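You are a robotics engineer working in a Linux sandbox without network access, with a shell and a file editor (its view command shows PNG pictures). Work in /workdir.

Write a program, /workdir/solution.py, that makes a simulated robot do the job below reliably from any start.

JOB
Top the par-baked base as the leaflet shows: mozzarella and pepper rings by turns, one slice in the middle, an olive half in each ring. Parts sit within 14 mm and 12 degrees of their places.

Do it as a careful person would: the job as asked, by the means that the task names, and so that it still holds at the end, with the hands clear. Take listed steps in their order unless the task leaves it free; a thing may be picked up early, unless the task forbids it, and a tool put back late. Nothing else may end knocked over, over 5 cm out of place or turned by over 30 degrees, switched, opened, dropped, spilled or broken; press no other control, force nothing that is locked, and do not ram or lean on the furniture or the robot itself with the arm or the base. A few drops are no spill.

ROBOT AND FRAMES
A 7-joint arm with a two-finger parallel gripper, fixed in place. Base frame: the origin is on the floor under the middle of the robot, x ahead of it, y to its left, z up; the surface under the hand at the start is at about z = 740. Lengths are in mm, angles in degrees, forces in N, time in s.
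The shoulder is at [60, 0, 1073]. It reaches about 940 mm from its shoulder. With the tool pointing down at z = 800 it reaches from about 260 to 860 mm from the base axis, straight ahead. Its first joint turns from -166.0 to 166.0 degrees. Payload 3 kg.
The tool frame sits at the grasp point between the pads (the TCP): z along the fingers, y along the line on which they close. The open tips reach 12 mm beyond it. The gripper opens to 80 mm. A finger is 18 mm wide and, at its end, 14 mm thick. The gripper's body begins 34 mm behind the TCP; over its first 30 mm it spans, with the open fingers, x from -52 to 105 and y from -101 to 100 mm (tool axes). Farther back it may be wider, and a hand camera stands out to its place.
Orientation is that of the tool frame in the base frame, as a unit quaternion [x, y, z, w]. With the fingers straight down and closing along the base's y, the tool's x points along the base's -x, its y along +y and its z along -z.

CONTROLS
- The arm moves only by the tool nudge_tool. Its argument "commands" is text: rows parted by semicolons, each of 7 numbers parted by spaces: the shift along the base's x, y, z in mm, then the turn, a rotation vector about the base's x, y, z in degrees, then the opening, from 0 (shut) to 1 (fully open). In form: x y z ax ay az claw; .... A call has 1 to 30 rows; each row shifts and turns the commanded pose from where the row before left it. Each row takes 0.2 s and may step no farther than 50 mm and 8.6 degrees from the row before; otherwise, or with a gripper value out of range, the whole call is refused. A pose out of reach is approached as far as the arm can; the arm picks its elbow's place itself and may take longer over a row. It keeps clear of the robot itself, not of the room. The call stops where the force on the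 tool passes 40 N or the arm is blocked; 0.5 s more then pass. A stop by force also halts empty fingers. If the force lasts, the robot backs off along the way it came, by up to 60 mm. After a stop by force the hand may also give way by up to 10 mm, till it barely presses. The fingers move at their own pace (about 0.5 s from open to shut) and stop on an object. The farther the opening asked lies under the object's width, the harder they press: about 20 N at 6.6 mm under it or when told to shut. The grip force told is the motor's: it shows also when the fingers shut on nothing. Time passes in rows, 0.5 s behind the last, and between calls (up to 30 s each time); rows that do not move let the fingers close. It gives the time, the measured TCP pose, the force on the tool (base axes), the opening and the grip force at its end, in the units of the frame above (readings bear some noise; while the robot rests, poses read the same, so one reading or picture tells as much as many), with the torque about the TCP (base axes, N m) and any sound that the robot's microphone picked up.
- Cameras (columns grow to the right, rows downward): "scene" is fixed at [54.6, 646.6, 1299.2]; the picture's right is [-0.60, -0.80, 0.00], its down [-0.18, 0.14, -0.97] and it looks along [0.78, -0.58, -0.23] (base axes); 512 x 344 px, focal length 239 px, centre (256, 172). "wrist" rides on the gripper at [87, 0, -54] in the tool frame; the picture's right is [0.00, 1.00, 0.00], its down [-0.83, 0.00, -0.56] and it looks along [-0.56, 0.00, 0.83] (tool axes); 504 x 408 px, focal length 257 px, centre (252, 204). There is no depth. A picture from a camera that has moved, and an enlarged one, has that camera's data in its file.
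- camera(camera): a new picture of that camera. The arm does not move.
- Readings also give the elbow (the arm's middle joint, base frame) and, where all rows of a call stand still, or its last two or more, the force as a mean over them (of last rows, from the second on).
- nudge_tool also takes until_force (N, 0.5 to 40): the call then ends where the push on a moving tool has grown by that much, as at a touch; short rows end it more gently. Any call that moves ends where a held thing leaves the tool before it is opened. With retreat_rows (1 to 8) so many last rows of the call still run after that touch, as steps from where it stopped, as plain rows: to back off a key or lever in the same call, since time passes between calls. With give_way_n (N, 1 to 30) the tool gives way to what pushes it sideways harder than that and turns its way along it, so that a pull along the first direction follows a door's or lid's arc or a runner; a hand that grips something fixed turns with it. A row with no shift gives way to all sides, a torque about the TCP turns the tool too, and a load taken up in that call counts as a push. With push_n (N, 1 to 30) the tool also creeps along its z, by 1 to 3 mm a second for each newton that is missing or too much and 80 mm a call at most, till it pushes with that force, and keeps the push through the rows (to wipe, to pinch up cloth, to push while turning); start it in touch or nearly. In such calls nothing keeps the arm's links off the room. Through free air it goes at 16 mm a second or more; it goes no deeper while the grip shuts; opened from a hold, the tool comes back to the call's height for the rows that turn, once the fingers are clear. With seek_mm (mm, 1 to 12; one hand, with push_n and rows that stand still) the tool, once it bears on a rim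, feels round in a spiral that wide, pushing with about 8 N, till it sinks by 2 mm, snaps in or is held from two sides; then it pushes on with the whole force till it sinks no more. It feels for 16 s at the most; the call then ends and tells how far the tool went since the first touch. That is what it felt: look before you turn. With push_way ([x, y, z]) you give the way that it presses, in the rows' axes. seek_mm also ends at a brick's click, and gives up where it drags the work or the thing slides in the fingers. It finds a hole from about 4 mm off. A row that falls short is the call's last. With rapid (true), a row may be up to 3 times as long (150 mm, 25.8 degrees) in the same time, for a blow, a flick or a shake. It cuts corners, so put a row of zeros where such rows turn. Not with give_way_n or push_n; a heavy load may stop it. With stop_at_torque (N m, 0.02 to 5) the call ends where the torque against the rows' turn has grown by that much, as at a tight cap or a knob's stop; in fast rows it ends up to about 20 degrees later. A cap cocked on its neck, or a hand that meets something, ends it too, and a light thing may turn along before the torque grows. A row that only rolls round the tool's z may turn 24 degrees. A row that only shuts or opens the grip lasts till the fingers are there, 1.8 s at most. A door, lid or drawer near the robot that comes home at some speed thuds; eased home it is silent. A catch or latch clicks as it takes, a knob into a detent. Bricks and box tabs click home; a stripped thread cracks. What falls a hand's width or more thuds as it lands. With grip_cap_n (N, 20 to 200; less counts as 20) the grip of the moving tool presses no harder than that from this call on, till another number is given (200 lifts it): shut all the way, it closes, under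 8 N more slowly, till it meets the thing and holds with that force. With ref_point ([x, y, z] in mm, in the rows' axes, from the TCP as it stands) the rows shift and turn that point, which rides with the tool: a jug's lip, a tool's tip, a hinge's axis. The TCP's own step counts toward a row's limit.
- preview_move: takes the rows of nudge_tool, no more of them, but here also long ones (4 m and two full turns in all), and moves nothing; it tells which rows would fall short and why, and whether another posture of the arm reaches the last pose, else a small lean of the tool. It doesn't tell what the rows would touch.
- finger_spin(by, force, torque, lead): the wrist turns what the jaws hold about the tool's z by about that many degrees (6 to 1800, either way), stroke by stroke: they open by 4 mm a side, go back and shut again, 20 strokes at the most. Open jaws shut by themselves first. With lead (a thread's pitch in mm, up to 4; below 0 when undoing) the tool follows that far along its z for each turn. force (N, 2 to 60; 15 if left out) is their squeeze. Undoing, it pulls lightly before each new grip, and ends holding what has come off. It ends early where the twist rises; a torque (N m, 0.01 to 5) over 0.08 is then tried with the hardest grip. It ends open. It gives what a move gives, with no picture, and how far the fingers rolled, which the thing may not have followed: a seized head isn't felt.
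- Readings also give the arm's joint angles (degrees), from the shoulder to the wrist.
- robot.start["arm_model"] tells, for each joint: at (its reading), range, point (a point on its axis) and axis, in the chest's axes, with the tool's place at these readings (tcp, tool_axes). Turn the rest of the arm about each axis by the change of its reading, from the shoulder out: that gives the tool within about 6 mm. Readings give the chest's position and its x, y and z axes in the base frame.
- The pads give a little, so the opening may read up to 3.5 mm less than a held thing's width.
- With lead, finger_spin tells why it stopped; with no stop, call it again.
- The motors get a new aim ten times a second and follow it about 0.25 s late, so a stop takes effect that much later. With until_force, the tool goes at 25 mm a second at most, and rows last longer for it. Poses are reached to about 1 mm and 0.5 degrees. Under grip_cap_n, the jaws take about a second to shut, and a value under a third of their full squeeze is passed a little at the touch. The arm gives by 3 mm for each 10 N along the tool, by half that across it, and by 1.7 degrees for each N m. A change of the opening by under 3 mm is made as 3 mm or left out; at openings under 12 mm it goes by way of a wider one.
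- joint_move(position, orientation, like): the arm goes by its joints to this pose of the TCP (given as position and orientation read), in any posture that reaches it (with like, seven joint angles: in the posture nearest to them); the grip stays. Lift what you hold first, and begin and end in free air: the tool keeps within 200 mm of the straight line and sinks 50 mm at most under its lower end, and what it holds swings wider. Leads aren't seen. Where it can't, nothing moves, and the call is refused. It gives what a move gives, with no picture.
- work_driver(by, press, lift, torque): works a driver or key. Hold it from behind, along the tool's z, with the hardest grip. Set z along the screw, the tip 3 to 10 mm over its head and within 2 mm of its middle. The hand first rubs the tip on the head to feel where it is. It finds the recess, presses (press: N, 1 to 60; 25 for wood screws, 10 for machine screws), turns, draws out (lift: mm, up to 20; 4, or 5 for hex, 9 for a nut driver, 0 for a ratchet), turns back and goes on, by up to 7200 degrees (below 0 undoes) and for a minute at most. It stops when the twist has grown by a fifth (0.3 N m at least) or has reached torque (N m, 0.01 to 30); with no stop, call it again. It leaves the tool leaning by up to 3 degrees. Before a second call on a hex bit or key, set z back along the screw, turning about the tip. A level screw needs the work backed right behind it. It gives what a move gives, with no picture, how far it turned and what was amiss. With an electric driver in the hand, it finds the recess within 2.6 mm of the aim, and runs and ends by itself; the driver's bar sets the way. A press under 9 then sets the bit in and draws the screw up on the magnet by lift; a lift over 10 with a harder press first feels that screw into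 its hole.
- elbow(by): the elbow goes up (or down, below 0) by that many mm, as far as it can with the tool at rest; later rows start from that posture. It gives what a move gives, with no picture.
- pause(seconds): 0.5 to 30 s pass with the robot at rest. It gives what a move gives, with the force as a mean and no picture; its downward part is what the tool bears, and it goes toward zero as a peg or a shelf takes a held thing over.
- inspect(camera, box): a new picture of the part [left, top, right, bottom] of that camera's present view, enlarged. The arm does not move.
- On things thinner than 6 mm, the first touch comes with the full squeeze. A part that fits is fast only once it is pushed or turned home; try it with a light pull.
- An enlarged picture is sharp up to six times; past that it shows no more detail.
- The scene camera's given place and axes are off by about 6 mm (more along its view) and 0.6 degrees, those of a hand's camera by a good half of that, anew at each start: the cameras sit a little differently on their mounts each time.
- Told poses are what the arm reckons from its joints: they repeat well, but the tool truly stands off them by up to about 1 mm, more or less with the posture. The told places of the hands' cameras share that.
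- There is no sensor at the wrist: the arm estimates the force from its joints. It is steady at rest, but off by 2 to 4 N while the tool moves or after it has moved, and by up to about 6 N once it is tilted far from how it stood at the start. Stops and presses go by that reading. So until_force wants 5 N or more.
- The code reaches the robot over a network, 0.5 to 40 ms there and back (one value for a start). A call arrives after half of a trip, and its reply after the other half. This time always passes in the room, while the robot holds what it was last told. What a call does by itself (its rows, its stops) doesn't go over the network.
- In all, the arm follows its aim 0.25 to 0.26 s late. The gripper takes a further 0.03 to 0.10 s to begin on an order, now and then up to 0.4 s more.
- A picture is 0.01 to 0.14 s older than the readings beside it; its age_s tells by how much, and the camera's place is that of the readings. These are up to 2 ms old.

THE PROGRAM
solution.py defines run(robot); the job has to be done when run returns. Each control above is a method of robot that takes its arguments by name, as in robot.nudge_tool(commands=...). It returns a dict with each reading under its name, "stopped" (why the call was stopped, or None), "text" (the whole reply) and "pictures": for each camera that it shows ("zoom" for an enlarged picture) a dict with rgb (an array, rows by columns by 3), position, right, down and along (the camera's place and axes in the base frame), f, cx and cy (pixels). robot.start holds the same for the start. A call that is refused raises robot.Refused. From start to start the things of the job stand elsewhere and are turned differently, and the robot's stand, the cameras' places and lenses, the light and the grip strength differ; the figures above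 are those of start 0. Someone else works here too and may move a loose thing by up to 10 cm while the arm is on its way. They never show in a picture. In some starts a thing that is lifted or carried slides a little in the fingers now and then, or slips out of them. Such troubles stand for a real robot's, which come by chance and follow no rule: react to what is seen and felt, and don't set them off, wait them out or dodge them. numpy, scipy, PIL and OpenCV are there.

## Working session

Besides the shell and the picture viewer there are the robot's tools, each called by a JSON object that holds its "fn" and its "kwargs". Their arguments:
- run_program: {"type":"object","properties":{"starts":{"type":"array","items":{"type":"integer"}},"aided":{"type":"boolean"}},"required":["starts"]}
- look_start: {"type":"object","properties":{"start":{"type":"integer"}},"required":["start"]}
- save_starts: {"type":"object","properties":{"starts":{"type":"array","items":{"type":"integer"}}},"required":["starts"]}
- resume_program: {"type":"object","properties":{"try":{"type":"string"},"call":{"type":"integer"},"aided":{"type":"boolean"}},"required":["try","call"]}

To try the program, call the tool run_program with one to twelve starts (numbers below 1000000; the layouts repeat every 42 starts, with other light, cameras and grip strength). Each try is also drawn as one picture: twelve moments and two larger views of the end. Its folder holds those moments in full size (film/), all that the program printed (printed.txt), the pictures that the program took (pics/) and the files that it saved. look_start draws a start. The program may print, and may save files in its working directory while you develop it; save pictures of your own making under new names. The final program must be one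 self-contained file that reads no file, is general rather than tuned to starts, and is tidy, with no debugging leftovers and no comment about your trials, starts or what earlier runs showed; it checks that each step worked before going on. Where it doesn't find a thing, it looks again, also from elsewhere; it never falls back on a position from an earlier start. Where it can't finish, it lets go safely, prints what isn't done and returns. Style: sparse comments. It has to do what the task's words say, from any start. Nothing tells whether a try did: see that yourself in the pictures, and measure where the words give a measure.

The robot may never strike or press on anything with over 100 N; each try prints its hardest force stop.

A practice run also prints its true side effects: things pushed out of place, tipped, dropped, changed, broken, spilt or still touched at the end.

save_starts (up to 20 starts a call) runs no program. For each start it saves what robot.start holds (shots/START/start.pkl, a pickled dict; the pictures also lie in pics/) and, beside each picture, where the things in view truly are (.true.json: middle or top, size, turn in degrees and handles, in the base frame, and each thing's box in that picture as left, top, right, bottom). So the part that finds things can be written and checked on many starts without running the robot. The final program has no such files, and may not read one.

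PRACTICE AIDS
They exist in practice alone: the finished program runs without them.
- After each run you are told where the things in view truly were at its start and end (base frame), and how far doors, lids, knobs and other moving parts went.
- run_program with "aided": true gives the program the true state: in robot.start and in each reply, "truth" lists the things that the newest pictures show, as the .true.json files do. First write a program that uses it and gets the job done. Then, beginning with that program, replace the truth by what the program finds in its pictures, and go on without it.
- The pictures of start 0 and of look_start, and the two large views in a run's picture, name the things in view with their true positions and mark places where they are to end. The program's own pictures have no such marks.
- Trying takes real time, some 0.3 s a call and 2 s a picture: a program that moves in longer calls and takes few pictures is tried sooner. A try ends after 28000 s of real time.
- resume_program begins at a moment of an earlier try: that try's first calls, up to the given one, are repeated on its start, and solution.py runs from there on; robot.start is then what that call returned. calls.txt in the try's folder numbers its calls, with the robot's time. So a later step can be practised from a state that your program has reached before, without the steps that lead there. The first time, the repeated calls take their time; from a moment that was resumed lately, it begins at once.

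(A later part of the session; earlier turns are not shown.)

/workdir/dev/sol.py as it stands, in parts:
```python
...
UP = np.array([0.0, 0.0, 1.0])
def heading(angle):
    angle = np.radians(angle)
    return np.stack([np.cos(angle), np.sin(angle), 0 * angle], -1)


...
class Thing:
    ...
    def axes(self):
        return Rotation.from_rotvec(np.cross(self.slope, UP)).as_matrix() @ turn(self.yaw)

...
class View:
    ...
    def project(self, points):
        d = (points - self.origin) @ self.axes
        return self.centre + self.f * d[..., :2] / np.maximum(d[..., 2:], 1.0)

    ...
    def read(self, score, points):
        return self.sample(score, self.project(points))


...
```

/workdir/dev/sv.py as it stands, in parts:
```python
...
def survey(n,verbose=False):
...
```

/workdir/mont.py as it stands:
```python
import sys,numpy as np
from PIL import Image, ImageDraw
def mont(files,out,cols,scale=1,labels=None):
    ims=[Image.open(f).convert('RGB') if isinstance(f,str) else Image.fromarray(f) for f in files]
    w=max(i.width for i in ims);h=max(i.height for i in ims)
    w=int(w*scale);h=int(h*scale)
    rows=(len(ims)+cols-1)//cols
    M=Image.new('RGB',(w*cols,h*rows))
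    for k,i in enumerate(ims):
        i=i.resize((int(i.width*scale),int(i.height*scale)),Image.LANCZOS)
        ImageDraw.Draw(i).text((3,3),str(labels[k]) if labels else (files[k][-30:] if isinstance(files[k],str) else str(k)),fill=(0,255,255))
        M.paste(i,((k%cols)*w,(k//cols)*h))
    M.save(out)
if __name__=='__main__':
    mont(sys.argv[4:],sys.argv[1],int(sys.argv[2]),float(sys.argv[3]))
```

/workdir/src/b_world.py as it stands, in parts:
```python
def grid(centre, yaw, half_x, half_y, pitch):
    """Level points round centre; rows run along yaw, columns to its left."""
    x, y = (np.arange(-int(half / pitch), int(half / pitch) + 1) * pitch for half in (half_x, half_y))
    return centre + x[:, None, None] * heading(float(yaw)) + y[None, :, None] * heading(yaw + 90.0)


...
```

```bash
cd /workdir; for d in runs/00[6-9]* runs/01[0-5]*; do echo "== $d $(ls $d | tr '\n' ' ')"; head -c 900 $d/printed.txt | cut -c1-160 | head -9; done 2>/dev/null | head -190
```

```text
== runs/006_start0 calls.txt film film.png pics printed.txt solution.py 
go [ 740  -20 1000] -> [740.5 -19.8 999.7] t 2.1 F [-1.9, -0.1, 0.2] open 80.0 0.2 None []
time: 2.1
position: [740.5, -19.8, 999.7]
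orientation: [0.0, 0.985, 0.001, 0.171]
contact_force: [-1.9, -0.1, 0.2]
wrist_torque: [-0.15, -0.06, -0.02]
opening: 80.0
grip_force: 0.2
joint angles: [-3.2, 18.7, 1.5, 110.9, 0.4, 30.8, -2.2]
== runs/007_start3 calls.txt film film.png pics printed.txt solution.py 
[  54.7 -648.4 1296.9]
-133.97014518617038
go [ 430.  -259.4  830. ] -> [ 429.5 -259.3  829.4] t 2.3 F [0.5, 0.2, -0.4] open 80.0 0.1 None []
go [ 430.  -259.4  830. ] -> [ 430.4 -259.5  830.3] t 3.7 F [-0.1, 0.2, -0.9] open 48.1 0.0 None []
go [ 430.  -259.4  830. ] -> [ 430.4 -259.5  830.3] t 5.0 F [-0.3, 0.0, -0.9] open 20.0 0.1 None []
go [ 430.  -259.4  830. ] -> [ 430.  -259.4  829.8] t 6.4 F [0.9, 0.7, -0.5] open 0.0 21.1 None []
go [ 430.  -259.4  830. ] -> [ 429.6 -259.1  829.8] t 9.9 F [-1.0, -0.5, -1.5] open 0.0 21.0 None []
go [450   0 765] -> [4.492e+02 3.000e-01 7.646e+02] t 12.3 F [0.2, 0.9, -0.7] open 0.0 21.4 None []
go [450   0 745] -> [449.5   0.  752.2] t 15.9 F [-1.4, 1.0, 0.1] open 0.0 21.3 stopped in row 16: the force on the tool changed by as much as was asked; the co
== runs/008_start3 calls.txt film film.png pics printed.txt solution.py 
go [590 207 790] -> [591.3 206.8 790.7] t 3.5 F [0.3, -0.3, -1.8] open 62.1 0.1 None []
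go [590 207 758] -> [590.  207.2 757.8] t 4.8 F [-0.7, 1.4, -2.1] open 62.1 0.1 None []
go [590.  207.2 757.8] -> [588.8 208.  756.7] t 6.9 F [-0.4, 1.0, -2.8] open 49.9 0.0 None []
go [588.8 208.  756.7] -> [588.9 208.2 757.6] t 8.0 F [-0.8, 1.3, -2.6] open 46.1 0.0 None []
go [588.9 208.2 757.6] -> [588.9 208.2 757.6] t 9.6 F [-1.0, 1.1, -2.5] open 43.2 1.6 None []
go [590 207 800] -> [590.6 206.  799.5] t 10.8 F [0.2, 0.9, 0.0] open 42.9 1.5 None []
    {'name': 'mozzarella slice', 'centre': [591.0, 206.0, 791.0], 'size': [46.0, 46.0, 10.0], 'yaw': -33.0, 'tilt': 0, 'foot_top_z': [786.0, 796.0]}
go [662 -20 800] -> [662.1 -18.7 800.7] t 12.9 F [0.7, 0.0, 0.0] open 42.9 1.6 None []
    {'name': 'mozzarella slice', 'centre': [663.0, -19.0, 792.0], 'size': [46.0, 46.0, 10.0], 'yaw': -33.0, 'tilt': 0, 
== runs/009_start3 calls.txt film film.png pics printed.txt solution.py 
go [560 230 900] -> [559.7 229.4 900.9] t 3.3 F [0.2, -0.5, -2.5] open 80.0 0.1 None []
===== -32.0 [48, 45]
go [570. 207. 830.] -> [570.2 208.3 829.6] t 5.1 F [-1.0, 0.7, -0.6] open 80.0 0.0 None []
go [590. 207. 780.] -> [589.9 206.7 779.9] t 6.4 F [-0.5, -0.4, -0.5] open 56.0 0.1 None []
go [590. 207. 758.] -> [590.2 206.6 758.2] t 7.5 F [-1.2, -0.3, 0.2] open 56.0 0.0 None []
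go [590.2 206.6 758.2] -> [590.3 206.5 758.3] t 8.4 F [-0.8, -0.1, 0.4] open 48.1 0.1 None []
    48.1 0.1
go [590.3 206.5 758.3] -> [590.3 206.5 758.2] t 11.2 F [-0.9, -0.2, 0.2] open 45.2 0.6 None []
    45.2 0.2
== runs/009_start8 calls.txt film film.png pics printed.txt solution.py 
go [560 230 900] -> [559.  230.1 899.8] t 2.5 F [-1.7, -1.3, 0.5] open 80.0 0.1 None []
===== -46.0 ['cap', 48, 45]
go [549. 170. 830.] -> [550.2 170.  830.4] t 3.7 F [-0.1, -0.1, 0.1] open 80.0 0.1 None []
go [569. 170. 780.] -> [568.8 169.4 780.3] t 4.7 F [-0.3, -0.5, 1.8] open 56.0 0.0 None []
go [569. 170. 758.] -> [568.7 170.2 757.5] t 5.8 F [-0.6, -0.6, 0.3] open 56.0 0.0 None []
go [568.7 170.2 757.5] -> [568.7 170.2 757.5] t 6.8 F [-0.6, -0.6, 0.3] open 48.0 0.1 None []
    48.0 0.0
go [568.7 170.2 757.5] -> [568.7 170.2 757.7] t 9.6 F [-0.7, -0.8, 0.9] open 43.4 1.2 None []
    43.3 1.0
== runs/009_start9 calls.txt film film.png pics printed.txt solution.py 
go [560 230 900] -> [559.4 229.3 901. ] t 4.1 F [0.0, 0.1, -0.3] open 79.9 0.1 None []
===== -45.0 [56, 45]
go [569. 276. 830.] -> [569.3 275.5 830. ] t 5.0 F [1.5, -1.2, 1.5] open 79.9 0.0 None []
go [589. 276. 780.] -> [588.6 276.4 778.1] t 6.7 F [0.3, -1.2, 1.1] open 56.1 0.1 None []
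go [589. 276. 758.] -> [589.  276.4 758. ] t 7.8 F [0.9, -0.1, 0.1] open 56.1 0.0 None []
go [589.  276.4 758. ] -> [589.1 276.3 758.2] t 8.5 F [0.9, -0.1, 0.0] open 56.1 0.1 None []
    56.1 0.0
go [589.1 276.3 758.2] -> [589.2 276.3 758.4] t 11.6 F [1.1, 0.1, 0.6] open 44.9 0.7 None []
    44.9 0.5
== runs/010_start3 calls.txt film film.png pics printed.txt solution.py 
go [560 230 900] -> [560.4 229.4 900.3] t 3.3 F [0.1, -0.4, -2.0] open 80.0 0.1 None []
===== -32.0 [56, 40]
go [570. 207. 830.] -> [569.5 207.6 830.7] t 4.2 F [-1.9, 1.0, -0.3] open 80.0 0.0 None []
go [590. 207. 780.] -> [589.6 206.9 779.7] t 5.3 F [0.0, 0.1, -1.1] open 56.0 0.1 None []
go [590. 207. 758.] -> [589.7 207.1 758.1] t 7.1 F [-0.9, 0.1, -0.7] open 56.0 0.0 None []
go [589.7 207.1 758.1] -> [589.7 207.1 758. ] t 7.9 F [-0.9, 0.1, -0.8] open 56.0 0.1 None []
    56.0 0.1
go [589.7 207.1 758. ] -> [589.8 207.1 757.6] t 15.3 F [-1.5, 0.5, -0.7] open 40.9 2.5 None []
    40.6 1.7
== runs/010_start8 calls.txt film film.png pics printed.txt solution.py 
go [560 230 900] -> [559.  230.1 899.8] t 2.5 F [-1.7, -1.3, 0.5] open 80.0 0.1 None []
===== -46.0 [60, 40]
go [549. 170. 830.] -> [550.2 170.  830.4] t 3.7 F [-0.1, -0.1, 0.1] open 80.0 0.1 None []
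go [569. 170. 780.] -> [569.5 169.9 780. ] t 4.7 F [-0.1, -0.9, 1.8] open 56.0 0.0 None []
go [569. 170. 758.] -> [568.1 170.1 757.9] t 5.8 F [-0.3, -0.7, 1.4] open 56.0 0.1 None []
go [568.1 170.1 757.9] -> [568.1 170.1 757.9] t 6.8 F [-0.3, -0.6, 1.4] open 60.1 0.2 None []
    60.1 0.1
go [568.1 170.1 757.9] -> [568.  170.1 758. ] t 15.0 F [-0.4, -0.6, 1.2] open 36.5 12.8 stopped in row 1: the held thing left the tool; the commanded pose is no
    40.7 1.9
== runs/010_start9 calls.txt film film.png pics printed.txt solution.py 
go [560 230 900] -> [559.5 228.5 900.7] t 4.1 F [-0.3, 0.2, 0.0] open 79.9 0.1 None []
===== -45.0 [62, 41]
go [569. 276. 830.] -> [569.7 276.8 829.5] t 5.2 F [0.9, -0.7, 0.0] open 79.9 0.0 None []
go [589. 276. 780.] -> [588.5 276.2 779.4] t 6.8 F [-0.3, -0.6, 1.2] open 56.1 0.1 None []
go [589. 276. 758.] -> [588.8 276.5 757.2] t 8.0 F [0.7, 0.0, -0.1] open 56.1 0.0 None []
go [588.8 276.5 757.2] -> [588.6 276.5 758.1] t 8.9 F [0.7, 0.2, 0.0] open 62.0 0.0 None []
    62.0 0.0
go [588.6 276.5 758.1] -> [588.7 276.5 758.3] t 16.3 F [0.2, 0.6, 0.8] open 39.3 4.2 stopped in row 1: the held thing left the tool; the commanded pose is now t
    39.3 4.0
== runs/011_start14 calls.txt film film.png pics printed.txt solution.py 
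go [560 230 900] -> [560.1 229.6 900. ] t 1.9 F [1.2, 0.5, 0.2] open 80.0 0.0 None []
===== 68.0 [56, 43]
go [543. 295. 830.] -> [542.8 295.5 829.6] t 3.1 F [-0.2, -0.8, -2.5] open 80.0 0.1 None []
go [563. 295. 780.] -> [563.1 293.7 780.9] t 4.1 F [1.3, 0.7, -0.4] open 56.0 0.0 None []
go [563. 295. 758.] -> [562.9 295.6 757.8] t 5.2 F [1.4, 0.1, -2.1] open 56.0 0.1 None []
   43.2/0.7>43.2/0.8
   40.4/3.4!>42.8/0.9
   42.8/0.7!>42.8/0.5
   43.2/1.0>43.2/1.2
== runs/011_start8 calls.txt film film.png pics printed.txt solution.py 
go [560 230 900] -> [560.4 229.4 901.2] t 3.1 F [-2.4, 0.4, 0.3] open 80.0 0.0 None []
===== -46.0 [56, 43]
go [549. 170. 830.] -> [549.1 170.  829.2] t 4.4 F [-0.3, 0.7, 0.4] open 80.0 0.1 None []
go [569. 170. 780.] -> [568.5 170.3 780.1] t 5.5 F [-1.4, -0.8, 1.4] open 56.0 0.1 None []
go [569. 170. 758.] -> [568.8 169.8 758. ] t 6.7 F [-1.0, -0.2, 2.1] open 56.0 0.1 None []
   39.3/0.2!>41.9/16.3
   43.2/1.3>43.2/0.9
   42.2/1.4!>42.2/1.3
   42.8/2.4!>42.2/1.2
== runs/011_start9 calls.txt film film.png pics printed.txt solution.py 
go [560 230 900] -> [560.1 229.  900.8] t 4.1 F [-0.1, 0.3, 0.1] open 79.9 0.1 None []
===== -45.0 [56, 43]
go [569. 276. 830.] -> [569.  276.4 829.6] t 5.0 F [1.7, -0.5, 1.3] open 79.9 0.0 None []
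go [589. 276. 780.] -> [588.3 276.  779.2] t 6.8 F [0.1, -1.2, 0.5] open 56.1 0.1 None []
go [589. 276. 758.] -> [589.2 276.2 758. ] t 7.9 F [0.8, -0.1, -0.3] open 56.1 0.0 None []
   42.2/1.0!>42.2/1.0
   42.2/1.6!>42.2/1.5
   40.9/5.9!>42.9/0.8
   41.6/1.8>41.6/2.2
== runs/012_start14 calls.txt film film.png pics printed.txt solution.py 
go [560 230 900] -> [559.4 229.5 899.8] t 1.9 F [1.4, 0.4, 0.2] open 80.0 0.1 None []
===== 68.0 [56, 43]
go [543. 295. 830.] -> [543.4 294.8 829.8] t 3.1 F [-0.2, -0.6, -2.5] open 80.0 0.1 None []
go [563. 295. 780.] -> [562.7 295.2 780.3] t 4.1 F [1.6, 0.9, -0.2] open 56.0 0.1 None []
go [563. 295. 758.] -> [563.2 295.3 758.2] t 5.2 F [1.1, 0.4, -1.9] open 56.0 0.1 None []
   42.6/2.3>42.2/1.7
   40.4/3.4!>42.8/0.2
   43.0/0.8!>43.2/1.4
   42.8/3.0>42.2/1.7
== runs/012_start8 calls.txt film film.png pics printed.txt solution.py 
go [560 230 900] -> [560.4 229.4 901.2] t 3.1 F [-2.4, 0.4, 0.3] open 80.0 0.0 None []
===== -46.0 [56, 43]
go [549. 170. 830.] -> [549.1 170.  829.2] t 4.4 F [-0.3, 0.7, 0.4] open 80.0 0.1 None []
go [569. 170. 780.] -> [568.5 170.3 780.1] t 5.5 F [-1.4, -0.8, 1.4] open 56.0 0.1 None []
go [569. 170. 758.] -> [568.8 169.8 758. ] t 6.7 F [-1.0, -0.2, 2.1] open 56.0 0.1 None []
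   39.3/0.2!>41.9/16.3
   43.2/1.3>43.2/0.9
   42.2/1.4!>42.2/1.3
   42.8/2.4!>42.2/1.2
== runs/013_start9 calls.txt film film.png pics printed.txt solution.py 
go [ 609 -205  850] -> [ 608.5 -205.2  850.5] t 2.1 F [0.8, 0.3, 0.0] open 79.9 0.1 None []
go [ 609 -205  780] -> [ 610.5 -204.3  779.9] t 3.1 F [0.0, 1.2, -0.2] open 32.3 0.0 None []
go [ 609 -205  758] -> [ 608.2 -205.4  757.6] t 4.0 F [0.2, -0.4, 1.1] open 32.3 0.0 None []
go [ 608.2 -205.4  757.6] -> [ 607.8 -205.3  757.8] t 5.1 F [0.3, 0.0, 0.2] open 15.8 13.8 None []
go [ 609 -205  790] -> [ 608.8 -204.6  789.4] t 5.8 F [0.5, -0.3, 0.0] open 15.8 13.1 None []
go [ 480 -100  790] -> [ 480.1 -100.9  791. ] t 7.1 F [-0.3, -0.4, 0.1] open 15.8 13.7 None []
go [ 480 -100  755] -> [480.8 -99.7 754.7] t 7.8 F [0.1, -0.2, 0.2] open 15.8 13.3 None []
go [480.8 -99.7 754.7] -> [480.5 -99.4 754.5] t 8.7 F [-0.2, -0.3, -0.3] open 31.7 0.1 None []
go [ 480 -100  790] -> [ 479.6 -100.2  790.2] t 9.4 F [0.2, 0.3, -0.3] open 31.7 0.0 None []
== runs/014_start9 calls.txt film film.png pics printed.txt solution.py 
go [ 500 -260  900] -> [ 499.7 -260.7  900.9] t 1.5 F [-0.4, -0.6, 1.2] open 79.9 0.1 None []
go [ 499.7 -260.7  800. ] -> [ 500.2 -260.   799.3] t 2.7 F [0.5, 0.2, 0.4] open 79.9 0.0 None []
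go [ 567. -205.  800.] -> [ 566.3 -204.7  800. ] t 4.1 F [-0.5, -0.2, 0.3] open 30.4 0.0 None []
go [ 567. -205.  758.] -> [ 567.2 -205.6  757.5] t 5.4 F [0.5, -0.1, 0.1] open 30.4 0.2 None []
go [ 567.2 -205.6  757.5] -> [ 567.2 -205.6  757.5] t 6.5 F [0.6, 0.0, 0.1] open 15.8 13.6 None []
go [ 567. -205.  790.] -> [ 566.4 -204.6  791.3] t 7.2 F [-0.1, -0.4, 0.3] open 15.8 13.0 None []
go [ 430 -200  790] -> [ 430.  -199.9  789.4] t 8.5 F [0.8, -0.2, -0.2] open 15.8 13.7 None []
go [ 430 -200  755] -> [ 430.7 -200.2  754.8] t 9.6 F [0.6, 0.2, 0.9] open 15.8 13.6 None []
go [ 430.7 -200.2  754.8] -> [ 430.6 -200.2  754.9] t 10.5 F [0.8, 0.2, 1.0] open 31.7 0.1 None []
== runs/015_start9 calls.txt film film.png pics printed.txt solution.py 
go [ 500 -260  900] -> [-0.3 -0.7  0.9] [0.1 0.1 0. ] t 1.5 F [-0.4, -0.6, 1.2] open 79.9 0.1 None []
go [ 500. -260.  800.] -> [0.1 0.  0.4] [0.  0.  0.1] t 2.7 F [0.6, 0.2, 0.4] open 79.9 0.0 None []
go [ 567. -205.  800.] -> [-0.5  0.3  0.4] [ 0.2 -0.1 -0.1] t 4.1 F [-0.5, -0.3, 0.3] open 30.4 0.0 None []
go [ 567. -205.  758.] -> [-0.6  0.   0.3] [ 0.2 -0.1 -0.1] t 5.4 F [0.5, -0.2, 0.0] open 30.4 0.1 None []
go [ 567. -205.  758.] -> [-0.6  0.   0.2] [ 0.2 -0.1 -0.1] t 7.0 F [0.3, -0.2, 0.0] open 15.8 13.3 None []
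go [ 567. -205.  790.] -> [-0.6 -0.4  1. ] [ 0.2 -0.1 -0.1] t 7.7 F [0.9, 0.2, 0.0] open 15.8 14.3 None []
go [ 400 -200  790] -> [-1.  -0.4  0.5] [ 0.2 -0.1 -0.1] t 9.0 F [1.3, 0.2, 0.3] open 15.8 13.6 None []
go [ 400 -200  755] -> [-0.4 -0.4  0. ] [ 0.2 -0.1 -0.1] t 10.1 F [1.1, 0.5, 0.4] open 15.8 13.8 None []
go [ 400. -200.  755.] -> [-0.6 -0.5  0. ] [ 0.2 -0.1 -0.1]
```

```bash
cd /workdir; tail -22 runs/011_start8/solution.py; tail -22 runs/012_start8/solution.py; for d in runs/011* runs/012*; do echo "== $d"; grep ">" $d/printed.txt | grep -v "^go" | tr -d '\n' | cut -c1-900; echo; done; grep -v "^go\|name" runs/009_start8/printed.txt | tr -d '\n' | cut -c1-900
```

```text
def run(robot):
    a=Arm(robot)
    a.go([560,230,900],down(0))
    T=[t for t in robot.camera(camera='wrist')['truth'] if 'mozz' in t['name']]
    T.sort(key=lambda t:t['centre'][0])
    plans=[[56,43],[56,47,43],[56,46,42],[56,42],[56,48,44.5,41]]
    def size(p):
        a.go([p[0]-20,p[1],830],down(0,-15),1)
        pic=robot.camera(camera='wrist')['pictures']['wrist']
        zoom(robot,pic,[p[0],p[1],754],60)
    for t,plan in zip(T,plans):
        p=t['centre'][:2]; print('=====',t['yaw'],plan)
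        size(p)
        a.go([*p,780],down(0),56/80)
        a.go([*p,758],step=15,hold=1)
        for k in range(14):
            for w in plan:
                r=robot.nudge_tool(commands='0 0 0 0 0 0 %f'%(w/80))
            r2=robot.pause(seconds=0.5); print('   %s/%s%s>%s/%s'%(r['opening'],r['grip_force'],'!' if r['stopped'] else '',r2['opening'],r2['grip_force']))
        a.go(a.p,claw=56/80)
        a.go([*p,780])
        size(p)
def run(robot):
    a=Arm(robot)
    a.go([560,230,900],down(0))
    T=[t for t in robot.camera(camera='wrist')['truth'] if 'mozz' in t['name']]
    T.sort(key=lambda t:t['centre'][0])
    plans=[[56,43],[56,42],[56,41]]
    def size(p):
        a.go([p[0]-20,p[1],830],down(0,-15),1)
        pic=robot.camera(camera='wrist')['pictures']['wrist']
        zoom(robot,pic,[p[0],p[1],754],60)
    for t,plan in zip(T,plans):
        p=t['centre'][:2]; print('=====',t['yaw'],plan)
        size(p)
        a.go([*p,780],down(0),56/80)
        a.go([*p,758],step=15,hold=1)
        for k in range(14):
            for w in plan:
                r=robot.nudge_tool(commands='0 0 0 0 0 0 %f'%(w/80),grip_cap_n=20)
            r2=robot.pause(seconds=0.5); print('   %s/%s%s>%s/%s'%(r['opening'],r['grip_force'],'!' if r['stopped'] else '',r2['opening'],r2['grip_force']))
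        a.go(a.p,claw=56/80)
        a.go([*p,780])
        size(p)
== runs/011_start14
   43.2/0.7>43.2/0.8   40.4/3.4!>42.8/0.9   42.8/0.7!>42.8/0.5   43.2/1.0>43.2/1.2   40.4/3.5!>42.8/38.1   43.2/1.2>43.2/0.8   40.4/3.7!>41.2/5.2   42.8/0.5!>42.8/0.8   42.8/0.8!>42.8/0.7   43.0/0.2!>43.0/0.0   43.2/1.2>43.2/0.9   41.2/0.7>41.2/1.4   41.4/1.3>41.4/1.0   41.4/1.2>41.4/1.8   43.2/1.0>43.2/0.8   40.4/2.7!>42.6/0.6   43.2/0.7>43.0/1.0   43.2/1.5>43.2/1.6   41.6/1.5!>41.6/1.6   42.8/1.3!>42.8/0.7   43.2/1.2>43.2/1.7   40.2/3.7!>42.8/1.2   43.2/1.4>43.2/1.7   40.2/3.8!>42.8/0.0   43.0/1.2!>43.0/1.2   43.2/1.1>43.2/0.9   40.4/2.9!>41.2/32.9   41.6/1.6>41.4/0.7   42.2/0.9>42.2/1.2   40.4/2.2!>40.4/1.6   41.8/1.2!>41.8/1.4   42.0/1.1>42.0/0.8   42.4/0.9>42.4/0.7   39.6/3.4!>42.4/1.6   41.2/2.4!>41.2/1.3   42.2/0.7>42.4/1.4   41.2/1.6!>41.2/1.4   42.4/1.1>42.4/1.2   40.8/1.7!>40.8/1.9   42.2/1.6>42.0/1.3   41.8/9.7>42.6/1.4   42.0/1.5!>41.8/1.3   42.2/1.5>42.2/1.0   39.6/3.9!>42.0

== runs/011_start8
   39.3/0.2!>41.9/16.3   43.2/1.3>43.2/0.9   42.2/1.4!>42.2/1.3   42.8/2.4!>42.2/1.2   42.4/1.4!>42.2/1.0   42.4/1.5!>42.2/0.7   42.5/1.9!>42.2/1.0   42.5/1.4!>42.2/1.6   37.4/9.0!>42.8/0.5   43.3/1.0>43.2/0.5   42.4/1.3!>42.2/1.1   42.4/1.4!>42.2/0.8   42.4/1.4!>42.2/0.3   42.5/1.3!>42.2/1.6   43.3/2.6>42.6/1.0   43.6/1.8>43.2/0.7   43.3/0.3!>43.2/0.6   42.5/1.5!>42.2/1.0   42.4/1.5!>42.2/0.9   42.4/1.0!>42.2/0.5   42.9/2.7>42.2/1.1   43.0/1.3>42.4/1.4   42.4/1.0!>42.2/0.7   43.0/2.2>42.2/1.4   37.8/9.3!>43.4/0.9   43.0/2.7>42.4/0.8   43.2/1.8>42.4/1.2   38.1/9.1!>43.2/0.9   41.2/2.5!>42.5/0.8   42.1/1.5>42.1/1.0   41.9/2.6>41.3/1.6   41.3/1.2!>41.3/1.5   42.0/1.7>41.5/0.6   42.5/1.7>42.1/0.8   42.0/1.4!>42.6/1.6   41.7/1.0!>41.6/1.6   41.3/2.3!>40.3/0.0   36.8/9.1!>42.0/0.7   41.3/2.3!>38.4/12.2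   41.5/5.6>42.9/6.1   41.9/2.0>41.6/1.5   42.2/2.2>41.6/1.3   42.4/1.3>42.2/1.5   36.7/9.2!

== runs/011_start9
   42.2/1.0!>42.2/1.0   42.2/1.6!>42.2/1.5   40.9/5.9!>42.9/0.8   41.6/1.8>41.6/2.2   42.9/0.8!>42.9/1.1   42.9/1.0>42.9/0.7   41.6/1.2>41.6/1.7   42.9/0.7!>42.9/0.3   42.9/0.8!>42.9/0.4   41.9/1.6!>41.9/1.3   42.9/0.6>42.9/0.1   41.9/1.2!>41.9/1.5   42.9/1.2>42.9/1.0   41.9/1.2!>41.9/1.5   42.2/1.5!>42.2/1.6   41.9/2.2>41.6/1.7   42.9/0.7!>42.9/1.4   42.2/1.0!>41.9/1.3   41.9/1.9!>41.6/1.8   42.9/1.5!>42.9/1.1   42.2/1.0!>42.2/1.5   41.9/1.2!>41.9/0.9   43.2/1.2>43.2/1.1   41.6/1.3>41.6/1.7   42.9/1.4!>42.9/1.3   43.2/1.4>42.9/0.6   41.9/1.3!>41.9/1.7   42.9/0.6>42.9/1.2   41.2/1.6!>41.2/1.3   40.9/1.3>40.9/1.0   40.9/1.5>40.9/2.2   40.9/1.5!>40.9/1.7   41.2/1.5!>41.2/2.1   41.2/1.7!>41.2/1.6   41.2/1.7!>41.2/1.6   41.2/1.0!>41.2/1.4   41.2/1.1!>41.2/1.8   40.9/1.6!>40.9/1.8   42.2/1.1!>42.2/1.3   40.6/2.0!>40.6/2.1   41.9/1.4!>41.9/0.9   40.9/1.8!>40.9/2.2   40.6/1.7!>40.6/2.5   41.9/1

== runs/012_start14
   42.6/2.3>42.2/1.7   40.4/3.4!>42.8/0.2   43.0/0.8!>43.2/1.4   42.8/3.0>42.2/1.7   43.2/7.9>41.6/1.8   43.4/2.2>43.0/0.9   43.2/1.9>43.0/0.8   42.6/3.0>42.2/1.6   43.6/1.6>43.6/0.6   42.2/2.0!>42.2/1.8   43.2/2.1>43.2/0.5   43.6/1.6>43.2/0.9   43.2/7.1>41.6/2.0   43.2/1.4>42.8/1.1   42.4/1.8>42.4/2.4   42.2/2.3>42.0/2.8   42.8/2.5>42.6/2.2   42.2/2.4>42.4/2.9   42.4/11.0>42.8/1.2   42.2/2.2>42.4/3.2   41.8/2.7!>41.6/2.4   42.0/2.1>42.0/2.4   41.6/7.5>42.8/1.2   42.2/1.4>42.0/1.3   42.2/1.0>42.2/1.2   42.4/1.6>42.4/1.1   41.2/3.9>40.8/2.3   42.4/2.8>42.4/2.0   40.0/2.5!>40.0/2.1   41.4/2.0>41.4/1.2   40.0/1.8!>40.0/2.6   41.4/1.7>41.4/1.2   39.8/2.4!>39.8/2.9   41.2/1.3>41.2/0.9   39.8/3.0!>39.8/2.4   41.2/1.9>41.2/2.0   41.2/2.3>41.2/2.3   34.2/12.7!>41.4/1.4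   40.0/2.1>39.8/1.9   41.4/1.8>41.2/1.9   39.4/2.1!>39.4/1.7   40.0/2.4>39.8/0.9

== runs/012_start8
   39.3/0.2!>41.9/16.3   43.2/1.3>43.2/0.9   42.2/1.4!>42.2/1.3   42.8/2.4!>42.2/1.2   42.4/1.4!>42.2/1.0   43.0/2.8>42.2/0.8   42.4/0.9!>42.2/1.4   42.4/1.3!>42.2/1.2   42.4/1.6!>42.2/1.1   42.5/1.9!>42.2/0.7   42.5/1.2!>42.2/1.1   42.5/1.2!>42.2/1.5   42.5/0.9!>42.2/1.2   43.0/2.2>42.4/0.9   42.2/2.6>41.7/1.2   42.5/1.7>42.2/1.0   37.3/9.6!>40.6/15.6   42.4/1.8>42.1/1.5   37.4/10.2!>42.2/0.8   42.5/1.2>42.1/1.4   41.0/16.8>42.2/4.8   37.1/9.2!>42.6/1.1   42.4/1.6>42.1/1.3   42.2/3.6>41.3/1.7   41.6/5.3>42.6/6.1   37.2/9.5!>41.1/16.3   42.1/1.7>41.9/1.2   42.6/1.8>42.2/1.1   39.4/16.5>41.1/1.9   36.1/9.4!>41.7/1.7   41.5/1.8>41.3/1.6   39.4/3.7!>42.0/5.6   41.5/1.6>41.3/1.6   37.6/0.2!>38.4/13.1   41.9/1.5>41.6/1.6   41.6/2.1>41.3/1.7   37.4/0.0!>38.9/15.2   41.6/1.4>41.5/1.1   41.5/2.5>41.3/1.4   39.1/2.4!>40.6/17.9   41.5/2.4>41.3/1.1   41.0/3.0>41.3/1.1

===== -46.0 ['cap', 48, 45]    48.0 0.0    43.3 1.0   lifted [[570.0, 170.0, 766.0]]===== 52.0 ['cap', 47.5, 44.5]    48.0 0.1    44.2 0.4   lifted [[612.0, 250.0, 766.0]]===== 9.0 ['cap', 47, 44]    47.1 0.1    43.6 0.0   lifted [[656.0, 169.0, 765.0]]===== 170.0 ['cap', 56, 44]    55.8 0.1    44.5 0.9   lifted [[698.0, 248.0, 766.0]]===== -163.0 ['cap', 46.5, 43.5]    46.0 0.1    43.6 1.0   lifted [[740.0, 168.0, 756.0]]
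```

```bash
cd /workdir/dev; cat > t18.py <<'E'
from sv import *
from mont import mont
ims=[];lab=[]
for n in('022_start41','023_start49','022_start27','023_start48','022_start1','023_start50'):
    R,W,m,V=survey(n); P=grid(W.base.pos*[1,1,0]+UP*740,W.facing,560,600,2.5); acc=np.zeros(P.shape); w=np.zeros(P.shape[:2])
    for v in V:
        u=v.project(P).astype(np.float32); im=cv2.remap(v.picture['rgb'],u[...,0],u[...,1],cv2.INTER_LINEAR)
        ok=np.isfinite(v.read(redness,P))&(u[...,1]<380)&((P-v.origin)@v.axes[:,2]>20)&(w==0); acc[ok]=im[ok]; w[ok]=1
    im=np.ascontiguousarray(acc[::-1,::-1].astype(np.uint8))
    for d in (200,300,400): cv2.line(im,(0,int(224+d/2.5)),(30,int(224+d/2.5)),(0,255,255),1)
    ims.append(im); lab.append(n+' %.0f'%(W.base.pos@heading(W.facing)))
mont(ims,'/tmp/m.png',3,1,lab)
E
python3 t18.py
```

```text
(no output)
```

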